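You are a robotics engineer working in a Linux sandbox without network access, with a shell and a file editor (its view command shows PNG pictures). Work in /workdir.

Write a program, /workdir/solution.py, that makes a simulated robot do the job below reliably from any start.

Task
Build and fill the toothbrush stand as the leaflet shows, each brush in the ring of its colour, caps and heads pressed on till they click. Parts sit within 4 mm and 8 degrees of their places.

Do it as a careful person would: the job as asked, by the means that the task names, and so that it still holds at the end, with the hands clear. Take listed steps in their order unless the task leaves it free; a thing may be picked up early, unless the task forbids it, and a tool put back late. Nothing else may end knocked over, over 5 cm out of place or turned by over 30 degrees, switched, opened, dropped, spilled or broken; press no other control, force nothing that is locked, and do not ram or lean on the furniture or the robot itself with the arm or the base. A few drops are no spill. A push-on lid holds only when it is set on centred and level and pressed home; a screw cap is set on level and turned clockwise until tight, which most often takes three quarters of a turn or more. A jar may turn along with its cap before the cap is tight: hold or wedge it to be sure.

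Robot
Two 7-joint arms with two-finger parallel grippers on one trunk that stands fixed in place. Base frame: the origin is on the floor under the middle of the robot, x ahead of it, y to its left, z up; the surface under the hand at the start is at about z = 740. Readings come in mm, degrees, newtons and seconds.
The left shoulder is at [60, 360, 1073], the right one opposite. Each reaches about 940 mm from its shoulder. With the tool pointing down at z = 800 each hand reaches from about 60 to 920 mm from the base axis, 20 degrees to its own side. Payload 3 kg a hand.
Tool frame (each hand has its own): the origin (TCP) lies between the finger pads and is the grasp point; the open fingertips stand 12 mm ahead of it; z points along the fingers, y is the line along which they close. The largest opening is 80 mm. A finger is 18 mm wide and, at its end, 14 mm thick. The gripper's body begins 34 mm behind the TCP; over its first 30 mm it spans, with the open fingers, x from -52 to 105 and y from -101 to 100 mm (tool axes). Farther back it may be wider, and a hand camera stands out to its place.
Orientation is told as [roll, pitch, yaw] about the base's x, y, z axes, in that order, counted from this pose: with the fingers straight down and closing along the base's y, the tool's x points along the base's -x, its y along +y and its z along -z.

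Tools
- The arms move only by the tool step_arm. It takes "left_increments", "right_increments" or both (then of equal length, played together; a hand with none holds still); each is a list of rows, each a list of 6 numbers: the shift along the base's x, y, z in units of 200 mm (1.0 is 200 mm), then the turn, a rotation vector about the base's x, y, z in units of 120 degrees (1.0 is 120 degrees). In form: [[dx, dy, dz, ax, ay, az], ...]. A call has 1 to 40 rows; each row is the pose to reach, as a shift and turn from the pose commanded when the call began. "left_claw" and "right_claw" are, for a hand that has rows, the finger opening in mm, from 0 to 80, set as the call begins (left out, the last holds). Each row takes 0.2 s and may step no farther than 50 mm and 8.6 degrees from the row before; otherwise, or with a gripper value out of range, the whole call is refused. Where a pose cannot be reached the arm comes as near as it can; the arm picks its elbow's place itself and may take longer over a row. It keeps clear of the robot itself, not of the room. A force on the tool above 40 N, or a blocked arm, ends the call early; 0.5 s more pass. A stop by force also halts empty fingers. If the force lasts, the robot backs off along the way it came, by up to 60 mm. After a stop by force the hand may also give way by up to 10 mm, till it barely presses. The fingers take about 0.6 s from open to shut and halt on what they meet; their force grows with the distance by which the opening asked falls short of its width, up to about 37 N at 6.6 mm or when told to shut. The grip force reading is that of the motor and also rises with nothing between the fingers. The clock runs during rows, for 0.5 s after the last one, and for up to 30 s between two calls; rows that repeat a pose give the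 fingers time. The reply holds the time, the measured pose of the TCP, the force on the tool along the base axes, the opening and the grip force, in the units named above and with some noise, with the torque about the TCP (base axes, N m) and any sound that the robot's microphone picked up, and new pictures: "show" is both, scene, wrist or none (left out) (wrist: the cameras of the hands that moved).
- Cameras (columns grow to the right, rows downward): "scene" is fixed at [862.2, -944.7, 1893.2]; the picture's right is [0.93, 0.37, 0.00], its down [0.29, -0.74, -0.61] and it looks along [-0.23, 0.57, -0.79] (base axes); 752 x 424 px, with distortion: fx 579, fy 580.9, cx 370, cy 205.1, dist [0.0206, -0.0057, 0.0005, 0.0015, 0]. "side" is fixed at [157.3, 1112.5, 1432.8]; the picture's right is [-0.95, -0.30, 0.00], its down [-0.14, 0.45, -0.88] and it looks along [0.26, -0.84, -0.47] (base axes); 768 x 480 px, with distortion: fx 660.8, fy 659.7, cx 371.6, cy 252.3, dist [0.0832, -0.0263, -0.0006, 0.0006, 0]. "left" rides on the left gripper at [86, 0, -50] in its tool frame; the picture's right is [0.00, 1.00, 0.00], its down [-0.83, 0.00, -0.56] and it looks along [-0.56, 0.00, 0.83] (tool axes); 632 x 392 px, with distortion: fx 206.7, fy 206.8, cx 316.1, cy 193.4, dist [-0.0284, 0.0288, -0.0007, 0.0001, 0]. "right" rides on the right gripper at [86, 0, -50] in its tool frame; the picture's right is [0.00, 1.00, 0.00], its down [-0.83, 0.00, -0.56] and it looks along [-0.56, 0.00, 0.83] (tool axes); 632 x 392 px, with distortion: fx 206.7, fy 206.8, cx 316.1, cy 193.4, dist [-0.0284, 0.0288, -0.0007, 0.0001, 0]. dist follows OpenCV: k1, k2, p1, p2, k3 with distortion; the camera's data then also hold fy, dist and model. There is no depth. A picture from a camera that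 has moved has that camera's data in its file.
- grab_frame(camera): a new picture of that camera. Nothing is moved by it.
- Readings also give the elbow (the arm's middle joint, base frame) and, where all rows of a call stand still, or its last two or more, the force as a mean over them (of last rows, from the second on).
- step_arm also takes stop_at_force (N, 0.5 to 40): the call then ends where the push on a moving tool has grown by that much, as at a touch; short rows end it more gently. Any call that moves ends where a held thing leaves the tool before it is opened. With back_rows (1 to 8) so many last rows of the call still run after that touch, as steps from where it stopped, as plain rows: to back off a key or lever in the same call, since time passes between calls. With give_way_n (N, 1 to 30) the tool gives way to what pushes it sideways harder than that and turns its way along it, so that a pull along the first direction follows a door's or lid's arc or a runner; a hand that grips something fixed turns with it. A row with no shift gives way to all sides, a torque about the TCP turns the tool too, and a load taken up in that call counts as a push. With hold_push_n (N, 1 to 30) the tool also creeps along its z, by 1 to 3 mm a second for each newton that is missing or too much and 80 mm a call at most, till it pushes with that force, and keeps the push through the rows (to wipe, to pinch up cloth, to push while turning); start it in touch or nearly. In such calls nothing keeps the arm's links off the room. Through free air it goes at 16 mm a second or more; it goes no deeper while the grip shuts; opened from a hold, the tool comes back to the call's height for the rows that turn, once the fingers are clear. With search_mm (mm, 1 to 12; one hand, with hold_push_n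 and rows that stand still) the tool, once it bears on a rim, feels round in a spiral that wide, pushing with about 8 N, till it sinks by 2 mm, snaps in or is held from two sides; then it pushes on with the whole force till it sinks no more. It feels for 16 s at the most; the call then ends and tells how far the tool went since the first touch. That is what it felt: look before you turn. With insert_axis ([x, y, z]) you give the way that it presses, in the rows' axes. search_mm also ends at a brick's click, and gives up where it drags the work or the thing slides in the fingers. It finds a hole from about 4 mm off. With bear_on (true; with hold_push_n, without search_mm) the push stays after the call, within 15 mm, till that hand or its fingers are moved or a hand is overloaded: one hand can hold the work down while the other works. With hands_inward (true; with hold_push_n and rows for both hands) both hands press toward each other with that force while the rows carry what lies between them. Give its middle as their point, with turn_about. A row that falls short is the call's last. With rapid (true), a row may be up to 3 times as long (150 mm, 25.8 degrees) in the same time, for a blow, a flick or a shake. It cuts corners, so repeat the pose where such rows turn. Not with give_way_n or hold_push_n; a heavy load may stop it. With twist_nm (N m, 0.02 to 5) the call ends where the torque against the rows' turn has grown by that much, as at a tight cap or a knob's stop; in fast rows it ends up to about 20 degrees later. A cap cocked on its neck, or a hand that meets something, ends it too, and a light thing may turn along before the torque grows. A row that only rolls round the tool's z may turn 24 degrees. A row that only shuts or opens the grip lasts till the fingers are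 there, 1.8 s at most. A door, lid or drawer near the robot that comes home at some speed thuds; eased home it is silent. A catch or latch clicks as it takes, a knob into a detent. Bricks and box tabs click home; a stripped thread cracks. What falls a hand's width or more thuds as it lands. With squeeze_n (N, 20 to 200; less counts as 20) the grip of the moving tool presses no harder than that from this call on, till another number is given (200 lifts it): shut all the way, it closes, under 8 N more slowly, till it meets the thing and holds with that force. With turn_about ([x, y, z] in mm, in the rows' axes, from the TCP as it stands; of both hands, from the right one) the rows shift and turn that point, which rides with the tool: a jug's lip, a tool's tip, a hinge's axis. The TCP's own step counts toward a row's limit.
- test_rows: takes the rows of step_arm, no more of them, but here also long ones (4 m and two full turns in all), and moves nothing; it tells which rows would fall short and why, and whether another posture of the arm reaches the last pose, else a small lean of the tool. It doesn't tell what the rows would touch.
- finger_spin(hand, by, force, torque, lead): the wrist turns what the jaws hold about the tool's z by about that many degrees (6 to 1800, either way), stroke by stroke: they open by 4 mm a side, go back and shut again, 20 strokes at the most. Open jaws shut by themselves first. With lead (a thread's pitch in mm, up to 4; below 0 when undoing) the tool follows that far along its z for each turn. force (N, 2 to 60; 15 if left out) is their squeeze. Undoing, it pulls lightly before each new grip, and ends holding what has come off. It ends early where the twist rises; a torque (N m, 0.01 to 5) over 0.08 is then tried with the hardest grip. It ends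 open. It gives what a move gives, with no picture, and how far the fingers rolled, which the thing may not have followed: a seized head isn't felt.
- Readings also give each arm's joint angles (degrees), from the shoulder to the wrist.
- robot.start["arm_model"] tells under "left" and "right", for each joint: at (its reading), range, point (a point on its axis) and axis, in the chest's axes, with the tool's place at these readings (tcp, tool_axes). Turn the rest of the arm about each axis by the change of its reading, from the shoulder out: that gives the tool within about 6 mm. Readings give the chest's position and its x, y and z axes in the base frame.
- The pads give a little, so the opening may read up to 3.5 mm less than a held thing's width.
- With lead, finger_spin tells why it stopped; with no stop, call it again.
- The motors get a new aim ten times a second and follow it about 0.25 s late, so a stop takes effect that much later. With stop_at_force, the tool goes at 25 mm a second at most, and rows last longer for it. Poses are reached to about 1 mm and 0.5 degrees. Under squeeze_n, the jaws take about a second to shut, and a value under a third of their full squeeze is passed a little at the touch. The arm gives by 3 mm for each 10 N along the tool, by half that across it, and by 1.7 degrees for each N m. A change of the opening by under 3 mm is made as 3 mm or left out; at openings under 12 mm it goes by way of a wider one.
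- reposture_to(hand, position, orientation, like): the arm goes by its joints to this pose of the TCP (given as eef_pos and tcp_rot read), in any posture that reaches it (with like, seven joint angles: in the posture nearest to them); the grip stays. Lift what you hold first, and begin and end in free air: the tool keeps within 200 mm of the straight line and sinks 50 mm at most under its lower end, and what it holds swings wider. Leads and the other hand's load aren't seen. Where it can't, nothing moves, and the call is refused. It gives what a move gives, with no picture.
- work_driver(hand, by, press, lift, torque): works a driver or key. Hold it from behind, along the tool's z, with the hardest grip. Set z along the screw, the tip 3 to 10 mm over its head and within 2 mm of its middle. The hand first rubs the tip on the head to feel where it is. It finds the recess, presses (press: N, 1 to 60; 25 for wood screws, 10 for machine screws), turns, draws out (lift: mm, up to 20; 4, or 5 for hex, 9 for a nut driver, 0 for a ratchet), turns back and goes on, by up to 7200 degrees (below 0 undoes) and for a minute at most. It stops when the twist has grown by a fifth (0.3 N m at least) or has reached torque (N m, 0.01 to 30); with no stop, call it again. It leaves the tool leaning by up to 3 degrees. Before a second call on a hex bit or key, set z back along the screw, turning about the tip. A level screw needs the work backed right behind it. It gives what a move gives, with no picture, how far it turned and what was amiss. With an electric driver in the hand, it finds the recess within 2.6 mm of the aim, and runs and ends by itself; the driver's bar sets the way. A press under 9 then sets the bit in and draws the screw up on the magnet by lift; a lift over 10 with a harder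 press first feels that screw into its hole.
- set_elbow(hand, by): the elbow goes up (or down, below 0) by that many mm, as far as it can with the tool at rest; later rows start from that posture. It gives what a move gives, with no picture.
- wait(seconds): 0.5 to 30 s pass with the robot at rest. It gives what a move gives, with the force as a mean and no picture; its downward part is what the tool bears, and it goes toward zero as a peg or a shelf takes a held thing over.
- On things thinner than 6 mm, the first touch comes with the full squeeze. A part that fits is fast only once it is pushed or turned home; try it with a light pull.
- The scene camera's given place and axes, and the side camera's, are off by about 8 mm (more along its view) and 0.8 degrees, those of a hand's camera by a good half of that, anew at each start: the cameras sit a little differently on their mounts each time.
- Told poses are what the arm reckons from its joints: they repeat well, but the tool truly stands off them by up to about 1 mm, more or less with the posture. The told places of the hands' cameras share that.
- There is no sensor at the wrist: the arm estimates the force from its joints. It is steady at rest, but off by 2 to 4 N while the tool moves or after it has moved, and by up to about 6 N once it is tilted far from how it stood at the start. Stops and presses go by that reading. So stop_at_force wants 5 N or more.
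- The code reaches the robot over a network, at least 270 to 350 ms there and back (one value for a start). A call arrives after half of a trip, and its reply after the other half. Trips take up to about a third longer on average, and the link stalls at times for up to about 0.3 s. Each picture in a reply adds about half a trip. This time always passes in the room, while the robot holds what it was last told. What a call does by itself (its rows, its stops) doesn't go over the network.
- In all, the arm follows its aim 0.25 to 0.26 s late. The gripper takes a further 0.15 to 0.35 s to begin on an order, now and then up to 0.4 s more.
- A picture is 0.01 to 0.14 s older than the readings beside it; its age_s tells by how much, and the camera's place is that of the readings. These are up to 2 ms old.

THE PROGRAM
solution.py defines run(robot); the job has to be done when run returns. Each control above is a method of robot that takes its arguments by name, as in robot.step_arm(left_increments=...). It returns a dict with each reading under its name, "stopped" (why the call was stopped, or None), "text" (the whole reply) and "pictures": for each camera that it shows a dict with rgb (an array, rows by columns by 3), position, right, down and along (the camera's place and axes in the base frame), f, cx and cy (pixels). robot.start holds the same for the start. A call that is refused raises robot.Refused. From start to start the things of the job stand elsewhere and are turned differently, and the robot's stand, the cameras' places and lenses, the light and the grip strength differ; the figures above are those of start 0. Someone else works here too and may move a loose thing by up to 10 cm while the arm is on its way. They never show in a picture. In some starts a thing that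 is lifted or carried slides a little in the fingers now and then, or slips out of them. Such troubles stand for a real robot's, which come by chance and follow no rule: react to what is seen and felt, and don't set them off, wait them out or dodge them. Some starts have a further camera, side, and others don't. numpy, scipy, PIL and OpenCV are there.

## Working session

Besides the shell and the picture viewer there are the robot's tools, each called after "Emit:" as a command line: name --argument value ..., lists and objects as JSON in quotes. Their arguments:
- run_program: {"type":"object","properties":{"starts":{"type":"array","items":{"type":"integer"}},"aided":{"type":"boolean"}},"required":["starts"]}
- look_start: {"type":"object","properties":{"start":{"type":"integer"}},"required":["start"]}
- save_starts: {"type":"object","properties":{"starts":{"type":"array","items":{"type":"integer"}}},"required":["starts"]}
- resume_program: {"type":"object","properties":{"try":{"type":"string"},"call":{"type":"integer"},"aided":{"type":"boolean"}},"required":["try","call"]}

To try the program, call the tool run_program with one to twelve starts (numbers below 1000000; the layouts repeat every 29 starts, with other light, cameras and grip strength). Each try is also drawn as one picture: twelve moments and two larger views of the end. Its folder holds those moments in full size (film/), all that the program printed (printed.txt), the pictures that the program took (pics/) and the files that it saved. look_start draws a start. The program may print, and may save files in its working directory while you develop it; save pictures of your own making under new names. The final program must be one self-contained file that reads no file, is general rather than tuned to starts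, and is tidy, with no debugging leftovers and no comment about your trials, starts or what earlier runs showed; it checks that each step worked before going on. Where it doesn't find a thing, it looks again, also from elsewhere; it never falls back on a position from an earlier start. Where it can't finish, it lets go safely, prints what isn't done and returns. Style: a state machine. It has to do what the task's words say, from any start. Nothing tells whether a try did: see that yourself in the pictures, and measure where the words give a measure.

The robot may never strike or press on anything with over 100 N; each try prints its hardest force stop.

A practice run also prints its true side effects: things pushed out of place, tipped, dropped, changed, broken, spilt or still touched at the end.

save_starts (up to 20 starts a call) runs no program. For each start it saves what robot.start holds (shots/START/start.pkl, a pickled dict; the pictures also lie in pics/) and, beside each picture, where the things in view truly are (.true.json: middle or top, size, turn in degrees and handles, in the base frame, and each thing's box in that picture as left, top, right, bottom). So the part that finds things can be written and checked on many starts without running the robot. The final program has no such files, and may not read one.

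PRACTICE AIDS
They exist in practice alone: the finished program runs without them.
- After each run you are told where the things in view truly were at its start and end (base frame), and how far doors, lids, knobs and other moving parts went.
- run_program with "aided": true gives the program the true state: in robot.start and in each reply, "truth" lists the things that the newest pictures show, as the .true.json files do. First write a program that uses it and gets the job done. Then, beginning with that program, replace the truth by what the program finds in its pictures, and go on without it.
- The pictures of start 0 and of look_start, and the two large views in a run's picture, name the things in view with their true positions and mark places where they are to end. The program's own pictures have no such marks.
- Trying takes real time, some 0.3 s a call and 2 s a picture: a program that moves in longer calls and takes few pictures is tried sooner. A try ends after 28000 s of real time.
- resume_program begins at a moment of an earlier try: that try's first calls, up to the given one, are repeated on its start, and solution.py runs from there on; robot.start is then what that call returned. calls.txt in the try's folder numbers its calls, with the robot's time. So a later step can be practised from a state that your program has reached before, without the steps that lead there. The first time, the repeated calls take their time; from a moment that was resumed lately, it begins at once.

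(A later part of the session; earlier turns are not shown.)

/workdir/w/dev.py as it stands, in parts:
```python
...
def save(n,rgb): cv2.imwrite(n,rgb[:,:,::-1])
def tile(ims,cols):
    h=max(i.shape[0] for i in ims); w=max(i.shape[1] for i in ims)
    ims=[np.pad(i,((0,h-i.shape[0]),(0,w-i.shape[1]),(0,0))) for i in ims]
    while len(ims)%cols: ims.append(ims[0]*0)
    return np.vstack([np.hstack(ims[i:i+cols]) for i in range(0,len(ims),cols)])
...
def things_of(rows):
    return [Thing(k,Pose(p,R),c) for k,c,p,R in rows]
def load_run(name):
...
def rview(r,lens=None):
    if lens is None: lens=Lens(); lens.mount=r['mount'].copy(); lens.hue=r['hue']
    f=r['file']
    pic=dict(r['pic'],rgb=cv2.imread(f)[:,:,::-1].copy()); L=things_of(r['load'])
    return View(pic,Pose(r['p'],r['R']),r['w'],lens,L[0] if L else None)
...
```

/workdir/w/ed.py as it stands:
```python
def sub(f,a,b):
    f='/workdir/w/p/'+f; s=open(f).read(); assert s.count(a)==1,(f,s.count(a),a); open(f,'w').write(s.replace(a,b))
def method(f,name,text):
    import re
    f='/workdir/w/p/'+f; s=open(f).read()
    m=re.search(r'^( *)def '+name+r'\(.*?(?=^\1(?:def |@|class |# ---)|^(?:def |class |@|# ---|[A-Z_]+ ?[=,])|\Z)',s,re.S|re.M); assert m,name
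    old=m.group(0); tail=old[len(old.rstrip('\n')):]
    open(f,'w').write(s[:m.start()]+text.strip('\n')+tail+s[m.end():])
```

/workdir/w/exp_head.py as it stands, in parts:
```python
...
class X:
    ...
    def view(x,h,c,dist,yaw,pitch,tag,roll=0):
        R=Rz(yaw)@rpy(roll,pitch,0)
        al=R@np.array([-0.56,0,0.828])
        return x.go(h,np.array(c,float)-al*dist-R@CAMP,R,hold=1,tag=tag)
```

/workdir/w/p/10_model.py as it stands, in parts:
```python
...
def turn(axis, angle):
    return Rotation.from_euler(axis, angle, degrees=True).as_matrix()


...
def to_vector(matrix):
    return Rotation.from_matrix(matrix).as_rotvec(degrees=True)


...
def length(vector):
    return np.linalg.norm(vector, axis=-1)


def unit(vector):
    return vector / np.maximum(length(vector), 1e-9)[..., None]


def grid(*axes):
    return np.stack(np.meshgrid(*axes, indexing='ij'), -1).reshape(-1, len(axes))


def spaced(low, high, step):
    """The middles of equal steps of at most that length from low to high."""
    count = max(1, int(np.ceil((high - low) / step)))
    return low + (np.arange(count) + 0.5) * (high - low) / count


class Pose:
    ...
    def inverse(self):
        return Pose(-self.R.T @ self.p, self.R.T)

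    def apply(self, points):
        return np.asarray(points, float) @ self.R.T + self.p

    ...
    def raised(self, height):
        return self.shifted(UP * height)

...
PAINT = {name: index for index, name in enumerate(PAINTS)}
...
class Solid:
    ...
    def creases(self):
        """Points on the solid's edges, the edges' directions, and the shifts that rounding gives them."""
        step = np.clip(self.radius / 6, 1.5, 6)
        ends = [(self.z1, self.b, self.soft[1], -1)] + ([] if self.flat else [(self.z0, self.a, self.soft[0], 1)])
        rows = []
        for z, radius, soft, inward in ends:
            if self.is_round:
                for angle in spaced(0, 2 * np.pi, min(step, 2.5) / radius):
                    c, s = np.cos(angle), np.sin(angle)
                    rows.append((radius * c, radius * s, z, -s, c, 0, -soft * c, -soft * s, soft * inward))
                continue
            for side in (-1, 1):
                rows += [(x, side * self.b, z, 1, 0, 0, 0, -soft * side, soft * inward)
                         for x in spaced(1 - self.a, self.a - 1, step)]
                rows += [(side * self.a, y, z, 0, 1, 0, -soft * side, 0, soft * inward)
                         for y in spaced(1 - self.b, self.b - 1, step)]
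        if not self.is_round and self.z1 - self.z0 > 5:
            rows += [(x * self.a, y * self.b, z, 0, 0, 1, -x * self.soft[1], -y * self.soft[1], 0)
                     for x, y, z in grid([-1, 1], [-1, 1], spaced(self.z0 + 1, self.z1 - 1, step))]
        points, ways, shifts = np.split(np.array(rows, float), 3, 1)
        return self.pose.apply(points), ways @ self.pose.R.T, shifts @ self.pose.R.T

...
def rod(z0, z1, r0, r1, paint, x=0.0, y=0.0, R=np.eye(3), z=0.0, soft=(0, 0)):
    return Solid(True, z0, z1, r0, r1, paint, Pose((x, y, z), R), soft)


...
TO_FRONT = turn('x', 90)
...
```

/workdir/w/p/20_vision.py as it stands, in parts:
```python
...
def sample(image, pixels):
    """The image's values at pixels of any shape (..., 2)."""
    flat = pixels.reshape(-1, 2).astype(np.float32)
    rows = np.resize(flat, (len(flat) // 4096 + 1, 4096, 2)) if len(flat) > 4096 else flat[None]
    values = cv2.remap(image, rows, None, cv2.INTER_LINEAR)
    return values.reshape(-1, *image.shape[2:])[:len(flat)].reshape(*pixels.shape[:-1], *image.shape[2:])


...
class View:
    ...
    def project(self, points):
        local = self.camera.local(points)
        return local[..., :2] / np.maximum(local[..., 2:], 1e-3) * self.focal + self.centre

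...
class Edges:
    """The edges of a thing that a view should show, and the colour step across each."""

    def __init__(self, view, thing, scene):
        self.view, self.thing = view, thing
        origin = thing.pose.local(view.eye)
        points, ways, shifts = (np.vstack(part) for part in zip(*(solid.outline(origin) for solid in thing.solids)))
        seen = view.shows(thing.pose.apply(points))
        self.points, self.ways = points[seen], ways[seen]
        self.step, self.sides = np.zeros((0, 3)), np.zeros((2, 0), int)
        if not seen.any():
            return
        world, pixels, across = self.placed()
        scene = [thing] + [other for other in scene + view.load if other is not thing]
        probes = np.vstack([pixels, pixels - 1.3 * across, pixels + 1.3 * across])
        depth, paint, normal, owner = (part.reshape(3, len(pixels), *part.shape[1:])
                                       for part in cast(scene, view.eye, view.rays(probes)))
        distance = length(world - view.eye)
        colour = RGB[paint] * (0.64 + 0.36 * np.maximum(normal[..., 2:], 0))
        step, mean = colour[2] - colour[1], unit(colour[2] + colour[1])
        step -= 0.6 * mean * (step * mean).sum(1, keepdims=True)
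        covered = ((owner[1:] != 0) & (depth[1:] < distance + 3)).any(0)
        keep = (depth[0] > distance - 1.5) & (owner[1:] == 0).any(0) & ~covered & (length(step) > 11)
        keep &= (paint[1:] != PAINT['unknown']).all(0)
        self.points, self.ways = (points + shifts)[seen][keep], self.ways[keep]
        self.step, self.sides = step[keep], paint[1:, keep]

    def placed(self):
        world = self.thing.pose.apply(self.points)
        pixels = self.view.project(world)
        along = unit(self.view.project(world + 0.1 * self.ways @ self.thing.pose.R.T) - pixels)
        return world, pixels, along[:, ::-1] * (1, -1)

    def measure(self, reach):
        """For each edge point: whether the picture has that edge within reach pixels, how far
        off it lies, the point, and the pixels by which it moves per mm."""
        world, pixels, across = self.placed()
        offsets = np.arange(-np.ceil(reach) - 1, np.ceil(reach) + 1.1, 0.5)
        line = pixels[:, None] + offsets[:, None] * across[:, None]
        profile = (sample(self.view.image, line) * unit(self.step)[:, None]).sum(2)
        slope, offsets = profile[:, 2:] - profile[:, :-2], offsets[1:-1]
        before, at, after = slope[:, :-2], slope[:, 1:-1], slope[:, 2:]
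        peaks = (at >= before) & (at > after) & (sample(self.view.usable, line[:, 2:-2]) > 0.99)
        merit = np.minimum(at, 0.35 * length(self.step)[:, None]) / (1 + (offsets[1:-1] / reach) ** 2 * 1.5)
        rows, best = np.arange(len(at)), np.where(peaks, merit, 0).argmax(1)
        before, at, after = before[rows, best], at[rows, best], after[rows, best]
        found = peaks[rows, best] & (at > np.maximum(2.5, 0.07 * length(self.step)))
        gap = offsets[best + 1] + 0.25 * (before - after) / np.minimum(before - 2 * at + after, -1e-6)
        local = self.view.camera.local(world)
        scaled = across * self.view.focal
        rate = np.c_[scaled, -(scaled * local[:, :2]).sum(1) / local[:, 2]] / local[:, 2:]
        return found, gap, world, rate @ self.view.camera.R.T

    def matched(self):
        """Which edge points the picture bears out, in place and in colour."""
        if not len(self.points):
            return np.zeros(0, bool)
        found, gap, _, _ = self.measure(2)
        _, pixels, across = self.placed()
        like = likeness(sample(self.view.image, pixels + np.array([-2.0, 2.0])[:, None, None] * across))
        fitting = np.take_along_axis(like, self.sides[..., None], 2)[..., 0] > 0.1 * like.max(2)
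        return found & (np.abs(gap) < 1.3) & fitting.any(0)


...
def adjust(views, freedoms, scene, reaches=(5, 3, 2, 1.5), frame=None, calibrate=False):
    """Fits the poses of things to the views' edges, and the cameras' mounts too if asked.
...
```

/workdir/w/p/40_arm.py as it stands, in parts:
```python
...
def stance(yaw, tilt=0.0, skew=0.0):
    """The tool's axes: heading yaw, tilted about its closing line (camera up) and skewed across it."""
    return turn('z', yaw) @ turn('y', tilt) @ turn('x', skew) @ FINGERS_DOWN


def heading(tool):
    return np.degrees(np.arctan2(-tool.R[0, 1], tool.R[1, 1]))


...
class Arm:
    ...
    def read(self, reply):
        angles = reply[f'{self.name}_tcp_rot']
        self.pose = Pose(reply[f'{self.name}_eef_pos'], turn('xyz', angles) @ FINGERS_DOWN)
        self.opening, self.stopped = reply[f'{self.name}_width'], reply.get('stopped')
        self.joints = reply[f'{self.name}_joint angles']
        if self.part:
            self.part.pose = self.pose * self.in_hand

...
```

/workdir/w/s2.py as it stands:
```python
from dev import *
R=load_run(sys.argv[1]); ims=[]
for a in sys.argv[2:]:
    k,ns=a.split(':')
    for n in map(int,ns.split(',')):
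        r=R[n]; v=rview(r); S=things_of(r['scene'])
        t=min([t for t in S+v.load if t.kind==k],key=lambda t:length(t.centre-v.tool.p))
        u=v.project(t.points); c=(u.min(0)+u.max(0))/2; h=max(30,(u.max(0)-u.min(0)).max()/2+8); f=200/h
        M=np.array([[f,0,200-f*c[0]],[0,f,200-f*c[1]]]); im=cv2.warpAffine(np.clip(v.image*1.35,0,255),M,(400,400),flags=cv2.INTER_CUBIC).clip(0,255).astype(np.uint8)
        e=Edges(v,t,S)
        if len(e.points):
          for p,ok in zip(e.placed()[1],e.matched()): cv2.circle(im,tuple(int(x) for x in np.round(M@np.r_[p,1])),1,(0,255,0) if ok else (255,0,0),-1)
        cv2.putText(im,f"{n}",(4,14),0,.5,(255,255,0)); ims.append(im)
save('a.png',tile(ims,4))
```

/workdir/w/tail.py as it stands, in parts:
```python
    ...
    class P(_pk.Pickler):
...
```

```bash
cd /workdir/w; python3 - <<'E'
from ed import *
f='10_model.py'
sub(f,"for x in spaced(1 - self.a, self.a - 1, step)]","for x in spaced(1 - self.a, self.a - 1, min(step, self.a / 4))]")
sub(f,"for y in spaced(1 - self.b, self.b - 1, step)]","for y in spaced(1 - self.b, self.b - 1, min(step, self.b / 4))]")
open('p/20_vision.py','a').write('''

def shifted_in_hand(view, scene, knocked):
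    """The held part's pose if the view shows that it has slid between the pads, or else None.

    A part that has been knocked against something may have swung round the pads as well.
    """
    load, tool, start = view.load[0], view.tool, view.load[0].pose

    def support():
        edges = Edges(view, load, scene)
        matched = edges.matched()[np.abs(edges.placed()[2][:, 1]) > 0.6] if len(edges.points) else []
        return np.sum(matched) / (len(matched) + 4)

    def fitted(pose, freedom):
        load.pose = pose
        adjust([view], {load: freedom}, scene, (4, 3, 2, 1.5), frame=Pose(tool.p, stance(heading(tool))))
        return support(), load.pose

    before = view.project(load.points)
    results = [fitted(start.raised(-drop), (0.02, 0.02, 3, 0.02, 0.02, 0.02)) for drop in np.arange(-2.5, 13, 2.5)]
    for swing, drop in itertools.product(range(-12, 13, 4), (-2, 1, 5)):
        share, pose = fitted((tool * Pose(R=turn('y', swing)) * tool.inverse() * start).raised(-drop),
                             (0.2, 0.02, 3, 0.02, 3, 0.02))
        results.append((share - (0.05 if knocked else 0.15), pose))
    share, best = max(results, key=lambda result: result[0])
    load.pose = start
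    moved = np.percentile(length(view.project(best.apply(load.skeleton)) - before), 80)
    return best if moved > 2.5 and share > support() + 0.08 else None
''')
E
cat > t12.py <<'E'
from dev import *
import collections
rng=np.random.default_rng(0); out=collections.defaultdict(list)
for run in sys.argv[1:]:
    R=load_run(run)
    for r in R.values():
        if not r['load'] or r['state'] not in('carry','align'): continue
        v=rview(r); S=things_of(r['scene']); L=v.load[0]; P=L.pose; ax=stance(heading(v.tool))
        for case in range(3):
            sw=(0,0,rng.choice([-9,-5,5,9]))[case]; dr=(0,rng.uniform(3,7),rng.uniform(-1,1))[case]
            L.pose=(v.tool*Pose(R=turn('y',sw))*v.tool.inverse()*P).raised(dr); t0=time.time()
            Q=shifted_in_hand(v,S,case==2); hit=Q is not None; Q=Q or L.pose
            e=np.r_[((Q.p-P.p)@ax)[[0,2]],(to_vector(Q.R@P.R.T)@ax)[1]]
            out[L.kind,case].append((hit,e,run[-3:],r['n'],r['state'][0],time.time()-t0))
for k in sorted(out):
    o=out[k]; E=np.array([x[1] for x in o]); bad=[(x[2],x[3],x[4],x[0],np.round(x[1],1).tolist()) for x in o if (np.abs(x[1])>(1.5,2.2,3)).any()]
    print(k,len(o),'changed',sum(x[0] for x in o),'med',np.median(E,0),'t%.1f'%o[0][5],'bad',len(bad),bad[:4])
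E
(python3 t12.py 014_start102 014_start104 > o1.txt &  python3 t12.py 014_start105 014_start106 > o2.txt; wait); cut -c1-260 o1.txt o2.txt
```

```text
('board', 0) 8 changed 1 med [0. 0. 0.] t0.2 bad 0 []
('board', 1) 8 changed 8 med [-0.   -0.01 -0.  ] t0.2 bad 1 [('104', 44, 'c', True, [5.5, -9.3, 6.8])]
('board', 2) 8 changed 8 med [-1.06  0.13 -1.16] t0.2 bad 3 [('104', 44, 'c', True, [-1.5, -1.1, -1.7]), ('104', 45, 'a', True, [7.5, 0.0, 8.2]), ('104', 60, 'c', True, [-1.8, 3.9, -1.8])]
('cap', 0) 8 changed 3 med [0. 0. 0.] t0.2 bad 3 [('102', 100, 'c', True, [0.0, 12.7, -0.0]), ('102', 101, 'a', True, [1.0, 0.7, 3.6]), ('104', 112, 'c', True, [0.0, 12.7, 0.0])]
('cap', 1) 8 changed 8 med [0.   0.71 0.  ] t0.1 bad 2 [('102', 101, 'a', True, [0.8, 0.7, 3.1]), ('104', 112, 'c', True, [0.0, 12.7, 0.0])]
('cap', 2) 8 changed 6 med [-1.42  0.43 -5.  ] t0.1 bad 6 [('102', 100, 'c', False, [-1.3, -0.8, -5.0]), ('102', 118, 'c', True, [-0.6, 0.0, -3.0]), ('104', 92, 'c', False, [-2.4, -0.8, -9.0]), ('104', 93, 'a', True, [-2.4, 12.1, -9.0])]
('cup', 0) 8 changed 0 med [0. 0. 0.] t0.3 bad 0 []
('cup', 1) 8 changed 8 med [0.   0.12 0.  ] t0.3 bad 1 [('102', 319, 'a', True, [2.1, -0.6, 2.1])]
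('cup', 2) 8 changed 8 med [ 1.61 -0.51  0.89] t0.3 bad 5 [('102', 303, 'c', True, [2.1, -0.7, 2.1]), ('102', 304, 'a', True, [2.2, -0.7, 2.1]), ('102', 318, 'c', True, [2.1, -0.7, 2.0]), ('102', 319, 'a', True, [1.6, -0.3, 0.6])]
('dispenser', 0) 4 changed 0 med [ 0.  0. -0.] t0.3 bad 0 []
('dispenser', 1) 4 changed 4 med [ 0.   -0.09  0.  ] t0.3 bad 0 []
('dispenser', 2) 4 changed 4 med [ 0.35 -0.27  0.15] t0.3 bad 1 [('102', 287, 'a', True, [-2.9, -0.4, -1.9])]
('handle', 0) 16 changed 0 med [0. 0. 0.] t0.4 bad 0 []
('handle', 1) 16 changed 16 med [-0.   -0.19 -0.  ] t0.3 bad 0 []
('handle', 2) 16 changed 16 med [-0.2  -0.19 -0.12] t0.4 bad 0 []
('head', 0) 16 changed 2 med [0. 0. 0.] t0.2 bad 1 [('104', 224, 'a', True, [0.0, 3.1, 0.0])]
('head', 1) 16 changed 16 med [ 0.   -0.19  0.  ] t0.2 bad 1 [('104', 224, 'a', True, [0.0, 3.1, 0.0])]
('head', 2) 16 changed 16 med [-0.06  0.   -0.07] t0.2 bad 1 [('104', 224, 'a', True, [0.9, 2.8, 1.3])]
('shelf', 0) 4 changed 1 med [-0.  0.  0.] t0.7 bad 1 [('104', 78, 'c', True, [-0.0, 3.3, 0.0])]
('shelf', 1) 4 changed 4 med [-0.    0.07  0.  ] t0.7 bad 1 [('104', 78, 'c', True, [-0.0, 3.3, 0.0])]
('shelf', 2) 4 changed 4 med [-0.18  0.09  0.03] t0.7 bad 1 [('104', 78, 'c', True, [-0.1, 3.2, 0.3])]
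('timer', 0) 4 changed 0 med [0. 0. 0.] t0.3 bad 0 []
('timer', 1) 4 changed 4 med [-1.52 -0.18 -1.54] t0.3 bad 2 [('102', 271, 'a', True, [-1.7, -0.5, -1.9]), ('104', 259, 'c', True, [-2.0, 0.0, -1.5])]
('timer', 2) 4 changed 4 med [-1.82 -0.07 -1.77] t0.3 bad 3 [('102', 270, 'c', True, [-1.8, -0.0, -1.7]), ('102', 271, 'a', True, [-1.9, -0.4, -1.8]), ('104', 259, 'c', True, [-2.2, -0.1, -2.0])]
('board', 0) 8 changed 2 med [-0.  0. -0.] t0.2 bad 1 [('106', 45, 'c', True, [0.0, -3.1, 0.0])]
('board', 1) 8 changed 7 med [-0.   -0.21 -0.  ] t0.2 bad 2 [('105', 43, 'a', False, [-0.0, -3.0, -0.0]), ('106', 45, 'c', True, [0.0, -3.2, 0.0])]
('board', 2) 8 changed 8 med [-1.01  0.04 -1.18] t0.2 bad 2 [('106', 45, 'c', True, [15.8, -0.8, 17.3]), ('106', 46, 'a', True, [3.6, 2.7, 3.7])]
('cap', 0) 8 changed 2 med [ 0.  0. -0.] t0.1 bad 1 [('106', 97, 'c', True, [0.0, 13.2, 0.0])]
('cap', 1) 8 changed 8 med [0.   0.59 0.  ] t0.1 bad 1 [('105', 114, 'a', True, [-0.4, -0.2, -4.7])]
('cap', 2) 8 changed 6 med [-1.88  1.36 -7.  ] t0.1 bad 7 [('105', 97, 'c', False, [-1.4, -0.8, -5.0]), ('105', 98, 'a', True, [-2.5, 12.5, -9.0]), ('105', 114, 'a', True, [-1.0, 0.2, -3.9]), ('106', 97, 'c', True, [-2.8, 12.8, -9.0])]
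('cup', 0) 8 changed 0 med [0. 0. 0.] t0.3 bad 0 []
('cup', 1) 8 changed 8 med [ 0.   -0.09  0.  ] t0.3 bad 4 [('105', 294, 'c', True, [2.3, -0.5, 1.7]), ('105', 295, 'a', True, [2.1, -0.4, 1.2]), ('106', 302, 'a', True, [2.0, -0.9, 2.1]), ('106', 316, 'c', True, [0.0, 3.0, 0.0])]
('cup', 2) 8 changed 8 med [ 1.04 -0.14  0.43] t0.3 bad 4 [('105', 294, 'c', True, [2.1, -0.4, 1.1]), ('105', 295, 'a', True, [2.0, -0.3, 1.5]), ('106', 302, 'a', True, [2.0, -0.9, 1.9]), ('106', 316, 'c', True, [9.2, 3.7, 9.0])]
('dispenser', 0) 4 changed 0 med [ 0.  0. -0.] t0.3 bad 0 []
('dispenser', 1) 4 changed 4 med [0.   0.14 0.  ] t0.3 bad 0 []
('dispenser', 2) 4 changed 4 med [-0.1   0.14 -0.07] t0.3 bad 2 [('106', 284, 'c', True, [1.5, 0.7, 0.9]), ('106', 285, 'a', True, [-3.7, 0.3, -2.3])]
('handle', 0) 16 changed 0 med [-0.  0.  0.] t0.4 bad 0 []
('handle', 1) 16 changed 16 med [-0.01 -0.15 -0.  ] t0.3 bad 0 []
('handle', 2) 16 changed 16 med [-0.51 -0.3  -0.33] t0.4 bad 0 []
('head', 0) 16 changed 4 med [-0.  0.  0.] t0.2 bad 0 []
('head', 1) 16 changed 16 med [-0.   -0.17 -0.  ] t0.2 bad 0 []
('head', 2) 16 changed 16 med [ 0.03 -0.14  0.  ] t0.2 bad 2 [('106', 249, 'c', True, [2.0, -2.2, 2.6]), ('106', 250, 'a', True, [1.8, -0.1, 3.1])]
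('shelf', 0) 4 changed 0 med [-0.  0. -0.] t0.4 bad 0 []
('shelf', 1) 4 changed 4 med [0.   0.08 0.  ] t0.4 bad 0 []
('shelf', 2) 4 changed 4 med [0.16 0.03 0.09] t0.4 bad 0 []
('timer', 0) 4 changed 0 med [-0.  0. -0.] t0.3 bad 0 []
('timer', 1) 4 changed 4 med [-0.81  0.45 -0.7 ] t0.3 bad 2 [('106', 268, 'c', True, [-2.2, -0.4, -2.5]), ('106', 269, 'a', True, [-1.6, 0.0, -1.4])]
('timer', 2) 4 changed 4 med [-0.83  0.22 -0.92] t0.3 bad 2 [('106', 268, 'c', True, [-2.2, -0.2, -2.0]), ('106', 269, 'a', True, [-1.5, -0.1, -1.5])]
```

```bash
cd /workdir/w; python3 s2.py 014_start102 cap:99,100,101,118 timer:269,270,271 cup:303,304,319 dispenser:286,287
```

```text
(no output)
```

View /workdir/w/a.png

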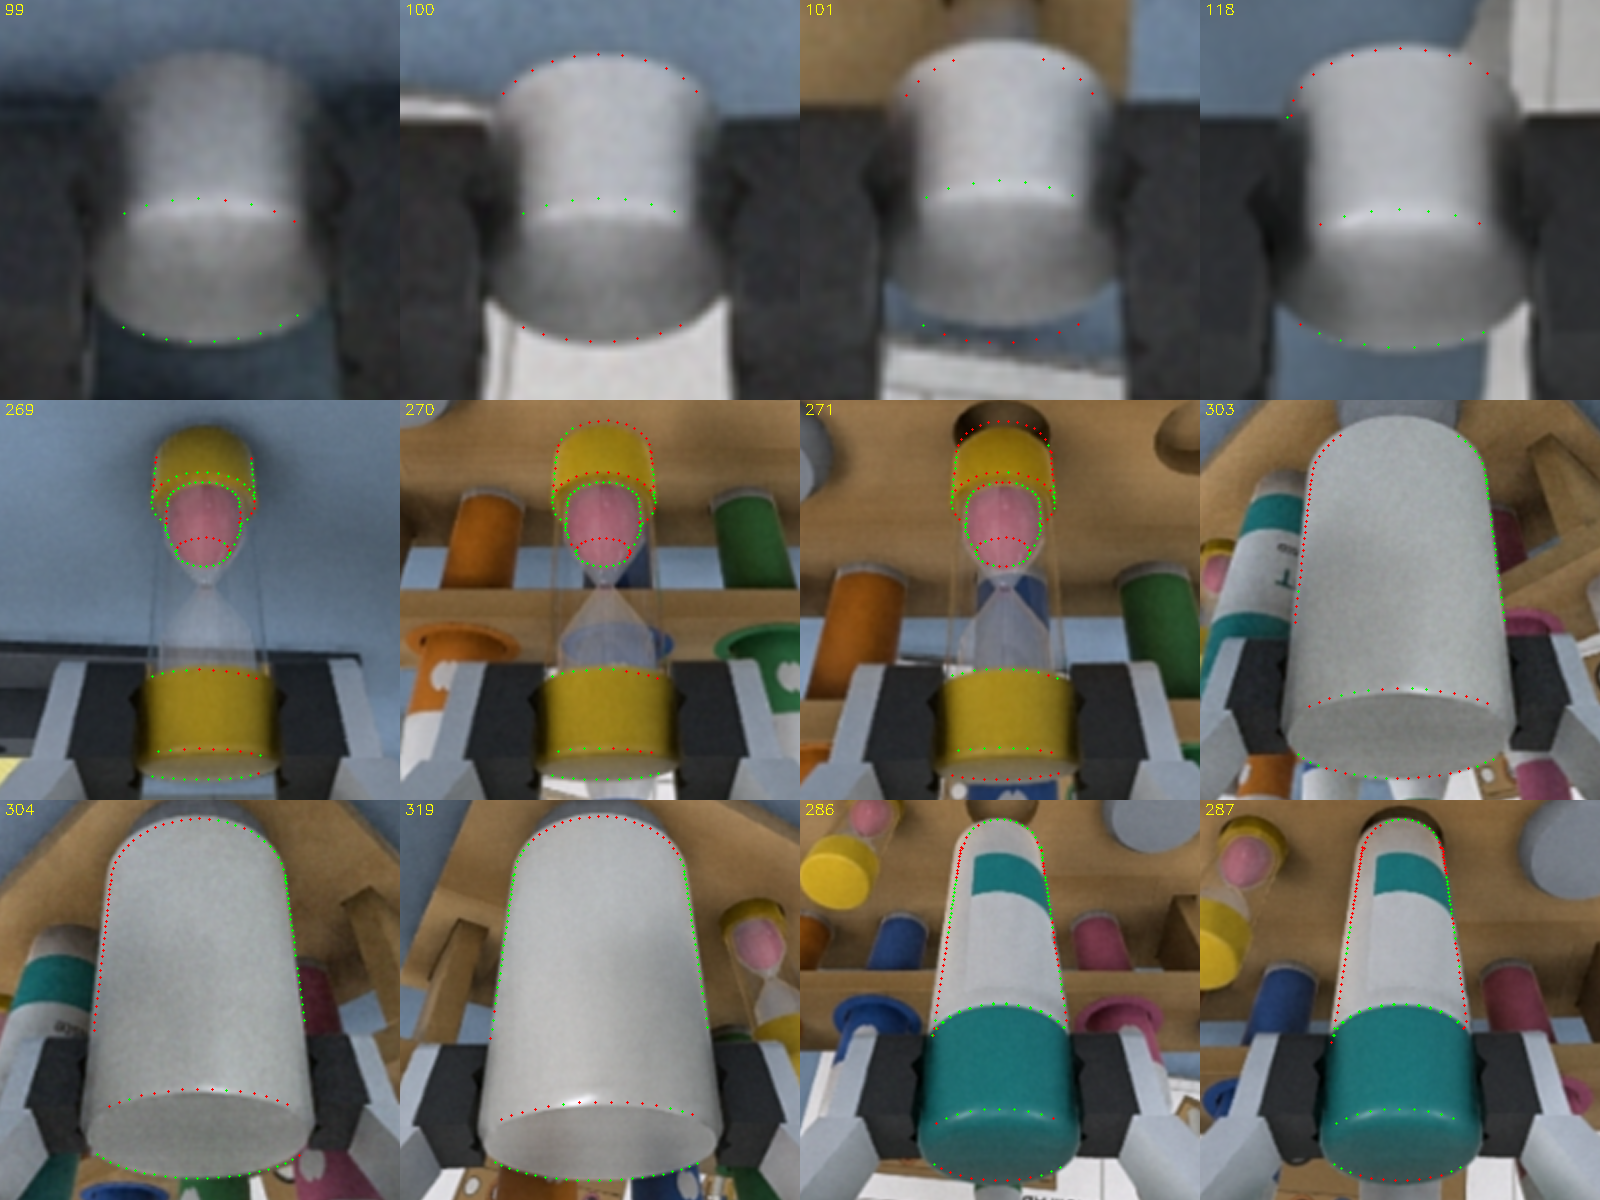

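```bash
cd /workdir/w; python3 - <<'E'
from ed import *
f='20_vision.py'
sub(f,'''    """The edges of a thing that a view should show, and the colour step across each."""
''','''    """The edges of a thing that a view should show, and the colour step across each.

    The hand shades what it holds and takes it before any background, so there any step counts.
    """
''')
sub(f,"        self.view, self.thing = view, thing\n","        self.view, self.thing, self.any_step = view, thing, thing in view.load\n")
sub(f,"""        keep = (depth[0] > distance - 1.5) & (owner[1:] == 0).any(0) & ~covered & (length(step) > 11)
        keep &= (paint[1:] != PAINT['unknown']).all(0)
""","""        keep = (depth[0] > distance - 1.5) & (owner[1:] == 0).any(0) & ~covered
        keep &= ((length(step) > 11) | (self.any_step & (owner[1] != owner[2]))) & (paint[1:] != PAINT['unknown']).all(0)
""")
sub(f,"""        profile = (sample(self.view.image, line) * unit(self.step)[:, None]).sum(2)
        slope, offsets = profile[:, 2:] - profile[:, :-2], offsets[1:-1]
""","""        profile = sample(self.view.image, line)
        rise, offsets = profile[:, 2:] - profile[:, :-2], offsets[1:-1]
        slope = length(rise) if self.any_step else (rise * unit(self.step)[:, None]).sum(2)
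        size = np.full(len(line), 60.0) if self.any_step else length(self.step)
""")
sub(f,"0.35 * length(self.step)[:, None])","0.35 * size[:, None])")
sub(f,"np.maximum(2.5, 0.07 * length(self.step))","np.maximum(2.5, 0.07 * size)")
sub(f,"""        _, pixels, across = self.placed()
        like =""","""        if self.any_step:
            return found & (np.abs(gap) < 1.0)
        _, pixels, across = self.placed()
        like =""")
E
sed -i 's/bad\[:4\]/bad[:3]/' t12.py
(python3 t12.py 014_start102 014_start104 > o1.txt &  python3 t12.py 014_start105 014_start106 > o2.txt; wait); cut -c1-230 o1.txt o2.txt | grep -v "bad 0"
```

```text
('board', 1) 8 changed 8 med [-0.   -0.26 -0.  ] t0.1 bad 3 [('104', 44, 'c', True, [4.6, -9.9, 5.7]), ('104', 45, 'a', True, [12.5, -5.8, 15.8]), ('104', 61, 'a', True, [3.2, 0.1, 3.9])]
('board', 2) 8 changed 6 med [-0.05 -0.24  0.02] t0.1 bad 3 [('102', 48, 'a', False, [8.1, -1.3, 9.0]), ('104', 44, 'c', True, [3.0, -0.8, 3.3]), ('104', 61, 'a', False, [4.7, -0.9, 5.0])]
('cap', 0) 8 changed 1 med [0. 0. 0.] t0.1 bad 1 [('102', 101, 'a', True, [1.0, 0.7, 3.6])]
('cap', 1) 8 changed 8 med [ 0.    0.13 -0.  ] t0.1 bad 2 [('104', 112, 'c', True, [1.5, -1.3, 6.6]), ('104', 113, 'a', True, [1.0, -0.3, 3.6])]
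('cap', 2) 8 changed 8 med [-0.38  0.16 -1.25] t0.1 bad 4 [('102', 101, 'a', True, [1.0, 0.6, 3.0]), ('104', 92, 'c', True, [-2.4, 1.3, -9.0]), ('104', 112, 'c', True, [1.4, -1.3, 5.4])]
('cup', 1) 8 changed 8 med [ 1.29 -0.32  1.06] t0.3 bad 3 [('102', 303, 'c', True, [1.7, -0.7, 1.0]), ('102', 318, 'c', True, [1.6, -0.4, 1.2]), ('102', 319, 'a', True, [1.6, -0.3, 1.2])]
('cup', 2) 8 changed 8 med [ 1.19 -0.28  1.12] t0.3 bad 2 [('102', 318, 'c', True, [1.6, -0.4, 1.2]), ('102', 319, 'a', True, [1.6, -0.3, 1.1])]
('dispenser', 2) 4 changed 4 med [ 1.   -0.24  0.67] t0.3 bad 1 [('102', 287, 'a', True, [6.0, -0.1, 3.8])]
('head', 0) 16 changed 2 med [0. 0. 0.] t0.3 bad 1 [('104', 224, 'a', True, [0.0, 3.0, 0.0])]
('head', 1) 16 changed 16 med [ 0.   -0.17  0.  ] t0.2 bad 1 [('104', 224, 'a', True, [0.0, 3.0, 0.0])]
('head', 2) 16 changed 15 med [-0.02 -0.2   0.24] t0.2 bad 2 [('104', 223, 'c', False, [3.2, -0.7, 5.0]), ('104', 224, 'a', True, [0.7, 2.8, 0.7])]
('shelf', 0) 4 changed 1 med [-0.  0.  0.] t0.6 bad 1 [('104', 78, 'c', True, [-0.0, 3.4, 0.0])]
('shelf', 1) 4 changed 4 med [-0.    0.07 -0.  ] t0.6 bad 1 [('104', 78, 'c', True, [-0.0, 3.3, 0.0])]
('shelf', 2) 4 changed 4 med [0.01 0.5  0.13] t0.6 bad 1 [('104', 78, 'c', True, [-0.0, 3.3, 0.3])]
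('timer', 2) 4 changed 4 med [-1.49 -0.2  -1.42] t0.3 bad 2 [('102', 271, 'a', True, [-1.6, -0.5, -1.6]), ('104', 259, 'c', True, [-1.5, -0.1, -1.4])]
('board', 0) 8 changed 2 med [-0.  0. -0.] t0.2 bad 1 [('106', 46, 'a', True, [5.3, -1.0, 5.8])]
('board', 1) 8 changed 8 med [-0.   -0.75 -0.  ] t0.2 bad 1 [('106', 46, 'a', True, [5.2, -0.8, 5.9])]
('board', 2) 8 changed 8 med [ 2.31 -0.86  2.43] t0.2 bad 5 [('105', 43, 'a', True, [8.3, -2.5, 9.0]), ('105', 58, 'a', True, [-1.7, -0.5, -1.6]), ('106', 45, 'c', True, [18.4, -7.1, 20.3])]
('cap', 1) 8 changed 8 med [ 0.    0.08 -0.  ] t0.1 bad 2 [('105', 114, 'a', True, [-0.4, -0.1, -4.6]), ('106', 97, 'c', True, [1.2, -0.8, 5.0])]
('cap', 2) 8 changed 6 med [0.18 0.28 0.37] t0.1 bad 4 [('105', 114, 'a', False, [1.3, -0.1, 5.0]), ('106', 97, 'c', True, [1.4, -1.0, 4.9]), ('106', 98, 'a', True, [2.2, -1.9, 7.5])]
('cup', 1) 8 changed 8 med [ 1.04 -0.32  0.95] t0.3 bad 3 [('105', 294, 'c', True, [2.0, -0.2, 1.3]), ('105', 295, 'a', True, [1.8, -0.2, 1.2]), ('106', 302, 'a', True, [1.5, -0.6, 1.0])]
('cup', 2) 8 changed 8 med [ 1.05 -0.37  0.99] t0.3 bad 2 [('105', 294, 'c', True, [2.1, -0.4, 1.0]), ('105', 295, 'a', True, [1.8, -0.2, 1.2])]
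('dispenser', 0) 4 changed 1 med [0. 0. 0.] t0.3 bad 1 [('106', 285, 'a', True, [5.8, 0.3, 3.7])]
('dispenser', 1) 4 changed 4 med [0.   0.04 0.  ] t0.3 bad 1 [('106', 285, 'a', True, [1.7, 0.2, 1.0])]
('dispenser', 2) 4 changed 4 med [ 1.02 -0.04  0.58] t0.3 bad 2 [('106', 284, 'c', True, [1.8, 0.6, 1.1]), ('106', 285, 'a', True, [1.8, 0.1, 1.1])]
('head', 0) 16 changed 2 med [0. 0. 0.] t0.2 bad 1 [('106', 250, 'a', True, [1.8, -0.2, 3.1])]
('head', 1) 16 changed 16 med [-0.   -0.06 -0.  ] t0.2 bad 1 [('106', 250, 'a', True, [1.8, -0.0, 3.3])]
('head', 2) 16 changed 16 med [-0.17 -0.13 -0.15] t0.2 bad 1 [('106', 250, 'a', True, [1.6, -0.1, 2.7])]
```

```bash
cd /workdir/w; python3 - <<'E'
from ed import *
f='20_vision.py'
method(f,'shifted_in_hand','''
def shifted_in_hand(views, scene, knocked):
    """The held part's pose if the views show that it has slid between the pads, or else None.

    The camera rides with the part, so the pictures differ only in their background.
    A part that has been knocked against something is more likely to have swung round the pads.
    """
    load, tool = views[-1].load[0], views[-1].tool
    start, twins = load.pose, [copy.copy(views[-1]) for _ in views]
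    for twin, view in zip(twins, views):
        twin.image = view.image

    def support():
        sets = [edges for edges in (Edges(twin, load, scene) for twin in twins) if len(edges.points)]
        matched = np.concatenate([edges.matched()[np.abs(edges.placed()[2][:, 1]) > 0.6] for edges in sets] + [[]])
        return matched.sum() / (len(matched) + 8)

    def fitted(pose, freedom):
        load.pose = pose
        adjust(twins, {load: freedom}, scene, (4, 3, 2, 1.5), frame=Pose(tool.p, stance(heading(tool))))
        return support(), load.pose

    before = twins[0].project(load.points)
    results = [fitted(start.raised(-drop), (0.02, 0.02, 3, 0.02, 0.02, 0.02)) for drop in np.arange(-2.5, 13, 2.5)]
    for swing, drop in itertools.product(range(-12, 13, 4), (-2, 1, 5)):
        share, pose = fitted((tool * Pose(R=turn('y', swing)) * tool.inverse() * start).raised(-drop),
                             (0.2, 0.02, 3, 0.02, 3, 0.02))
        results.append((share - (0.04 if knocked else 0.1), pose))
    share, best = max(results, key=lambda result: result[0])
    load.pose = start
    moved = np.percentile(length(twins[0].project(best.apply(load.skeleton)) - before), 80)
    return best if moved > 2.0 and share > support() + 0.06 else None
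''')
s=open('t12.py').read()
s=s.replace("r['state'] not in('carry','align'): continue","r['state']!='align' or r['n']-1 not in R: continue\n        v0=rview(R[r['n']-1])").replace("shifted_in_hand(v,","shifted_in_hand([v0,v],")
open('t12.py','w').write(s)
E
(python3 t12.py 014_start102 014_start104 014_start107 > o1.txt &  python3 t12.py 014_start105 014_start106 014_start101 > o2.txt; wait); cut -c1-230 o1.txt o2.txt | grep -v "bad 0"; python3 s2.py 014_start106 board:44,45,46 head:248,249,250 dispenser:284,285
```

```text
('board', 0) 8 changed 6 med [ 0.    0.73 -0.  ] t0.3 bad 4 [('107', 42, 'a', True, [0.0, 3.9, 0.0]), ('107', 49, 'a', True, [-5.5, 1.5, -6.0]), ('107', 55, 'a', True, [3.1, 5.6, 3.2])]
('board', 1) 8 changed 8 med [-0.    1.98 -0.  ] t0.3 bad 4 [('107', 42, 'a', True, [0.0, 3.9, 0.0]), ('107', 49, 'a', True, [0.0, 3.8, -0.0]), ('107', 55, 'a', True, [-0.0, 4.4, 0.0])]
('board', 2) 8 changed 6 med [ 1.95 -0.09  2.09] t0.3 bad 6 [('104', 45, 'a', False, [4.4, -0.0, 5.0]), ('104', 61, 'a', True, [3.3, -0.2, 3.7]), ('107', 42, 'a', True, [13.5, -5.7, 14.8])]
('cap', 0) 4 changed 2 med [0.53 0.   1.84] t0.3 bad 2 [('102', 101, 'a', True, [1.1, 0.7, 3.7]), ('104', 113, 'a', True, [1.8, -1.0, 5.9])]
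('cap', 1) 4 changed 4 med [ 0.    0.35 -0.  ] t0.3 bad 1 [('104', 113, 'a', True, [1.6, -0.8, 6.1])]
('cap', 2) 4 changed 4 med [0.37 0.45 1.45] t0.3 bad 2 [('102', 101, 'a', True, [1.0, 0.7, 3.7]), ('104', 113, 'a', True, [1.6, -0.8, 5.6])]
('cup', 1) 4 changed 4 med [ 1.16 -0.24  1.08] t0.6 bad 1 [('102', 319, 'a', True, [1.6, -0.3, 1.1])]
('cup', 2) 4 changed 4 med [ 1.22 -0.29  1.01] t0.5 bad 1 [('102', 319, 'a', True, [1.6, -0.3, 1.0])]
('head', 0) 8 changed 1 med [0. 0. 0.] t0.5 bad 1 [('104', 224, 'a', True, [0.0, 2.9, 0.0])]
('head', 1) 8 changed 8 med [ 0.   -0.11  0.  ] t0.4 bad 1 [('104', 224, 'a', True, [0.0, 2.8, 0.0])]
('head', 2) 8 changed 8 med [ 0.07 -0.27  0.22] t0.5 bad 1 [('104', 224, 'a', True, [-5.9, 4.8, -8.5])]
('board', 0) 7 changed 2 med [0. 0. 0.] t0.4 bad 1 [('106', 46, 'a', True, [5.2, -1.1, 5.5])]
('board', 1) 7 changed 7 med [-0.   -0.63 -0.  ] t0.4 bad 1 [('106', 46, 'a', True, [5.1, -0.9, 5.7])]
('board', 2) 7 changed 7 med [-0.27 -0.3  -0.37] t0.4 bad 1 [('106', 46, 'a', True, [4.7, -1.3, 5.0])]
('cap', 1) 4 changed 4 med [ 0.   -0.18  0.  ] t0.2 bad 1 [('106', 98, 'a', True, [2.4, -1.9, 8.8])]
('cap', 2) 4 changed 3 med [-0.66 -0.04 -2.5 ] t0.3 bad 3 [('105', 114, 'a', True, [-1.3, 0.7, -5.0]), ('106', 98, 'a', True, [2.8, -2.4, 9.0]), ('106', 117, 'a', False, [-1.4, -0.6, -5.0])]
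('cup', 1) 4 changed 4 med [ 1.18 -0.32  0.97] t0.5 bad 2 [('105', 295, 'a', True, [1.7, -0.2, 1.1]), ('106', 302, 'a', True, [1.6, -0.6, 1.0])]
('cup', 2) 4 changed 4 med [ 1.15 -0.31  1.04] t0.5 bad 1 [('105', 295, 'a', True, [1.7, -0.2, 1.1])]
('dispenser', 0) 2 changed 1 med [0.85 0.08 0.48] t0.5 bad 1 [('106', 285, 'a', True, [1.7, 0.2, 1.0])]
('dispenser', 1) 2 changed 2 med [0.83 0.07 0.47] t0.5 bad 1 [('106', 285, 'a', True, [1.7, 0.2, 0.9])]
('dispenser', 2) 2 changed 2 med [ 0.96 -0.05  0.48] t0.5 bad 1 [('106', 285, 'a', True, [1.8, 0.1, 0.9])]
('head', 0) 8 changed 2 med [ 0. -0. -0.] t0.5 bad 1 [('106', 250, 'a', True, [1.8, -0.2, 3.0])]
('head', 1) 8 changed 8 med [-0.   -0.06  0.  ] t0.4 bad 1 [('106', 250, 'a', True, [1.7, 0.4, 4.1])]
('head', 2) 8 changed 8 med [-0.09 -0.18 -0.14] t0.5 bad 1 [('106', 250, 'a', True, [1.8, -0.2, 2.9])]
```

View /workdir/w/a.png

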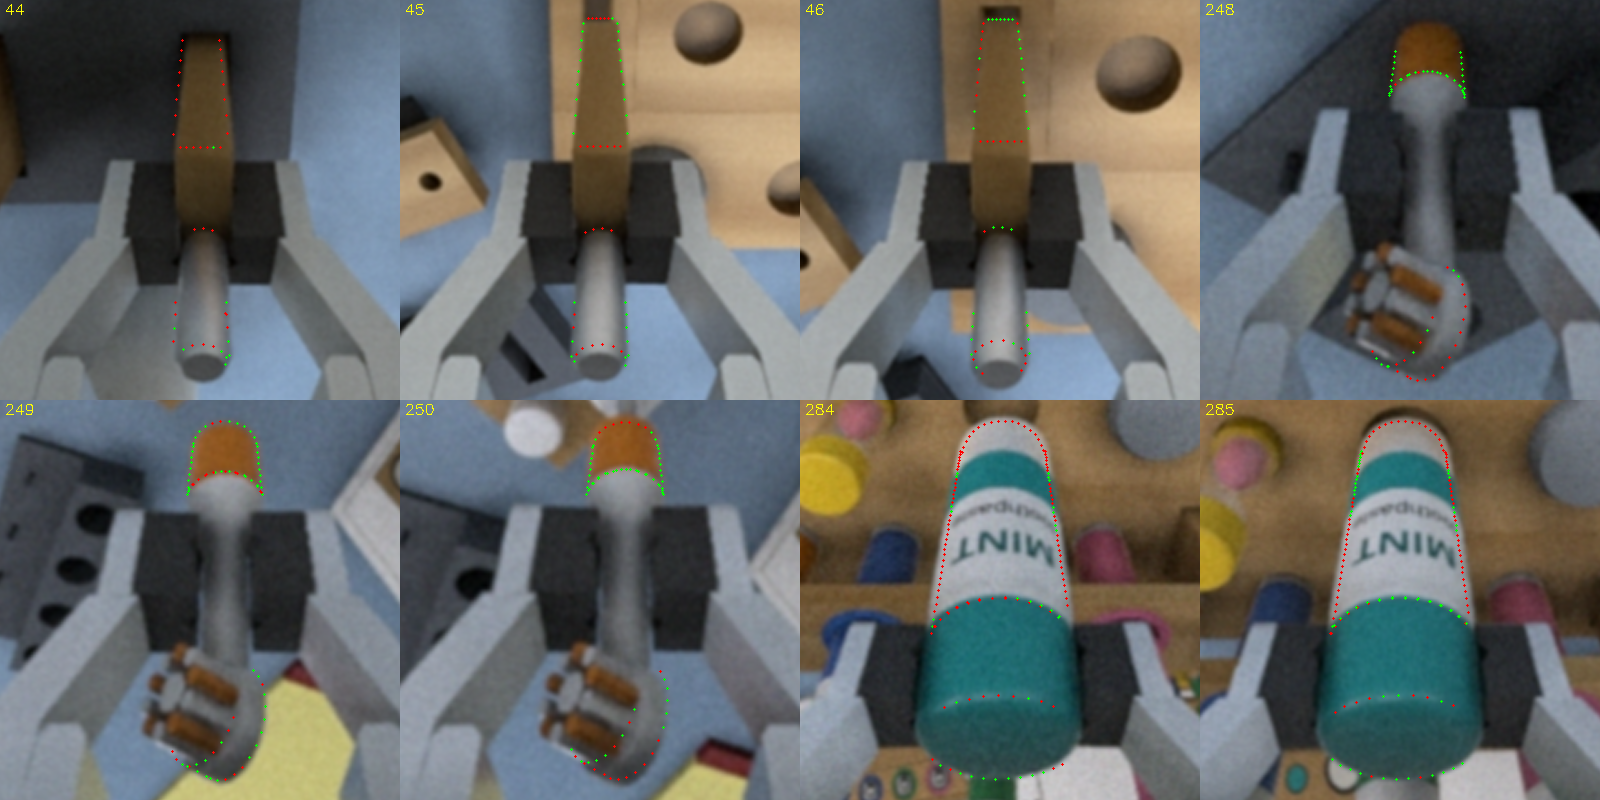

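```bash
cd /workdir/w; cat > s4.py <<'E'
from dev import *
ims=[]
def tufts(c,ring=4.1,r=1.45,ph=0,yb=10):
    return [rod(3.5,yb,r,r,c,ring*np.sin(a),0,TO_FRONT,57.3+ring*np.cos(a)) for a in np.radians(ph+np.arange(0,360,90))]
for run,ns in (('013_start103',(201,205,209,213)),('014_start106',(247,))):
  R=load_run(run)
  for n in ns:
    r=R[n]; v=rview(r); S=things_of(r['scene']); t=min([t for t in S+v.load if t.kind=='head'],key=lambda t:length(t.centre-v.tool.p))
    adjust([v],{t:(3,3,.15,.05,.05,.3)},S)
    c=v.project(t.pose.apply((0,-4,57.3))); f=7
    M=np.array([[f,0,200-f*c[0]],[0,f,200-f*c[1]]]); im=cv2.warpAffine(np.clip(v.image*1.6,0,255),M,(400,400),flags=cv2.INTER_CUBIC).clip(0,255).astype(np.uint8)
    g=grid(np.linspace(-8,8,400),np.linspace(-8,8,400)); P=np.c_[g[:,1],np.full(len(g),-10.),57.3-g[:,0]]
    face=np.clip(sample(v.image,v.project(t.pose.apply(P))).reshape(400,400,3)*1.6,0,255).astype(np.uint8)
    for k in range(0,401,50): face[min(k,399),::4]=255; face[::4,min(k,399)]=255
    for s in tufts('blue'):
        for p in v.project(t.pose.apply(s.creases[0])): cv2.circle(im,tuple(int(x) for x in np.round(M@np.r_[p,1])),1,(255,255,0),-1)
    ims.append(np.vstack([im,face]))
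save('a.png',tile(ims,5)[:, :1600])
E
python3 s4.py
```

```text
(no output)
```

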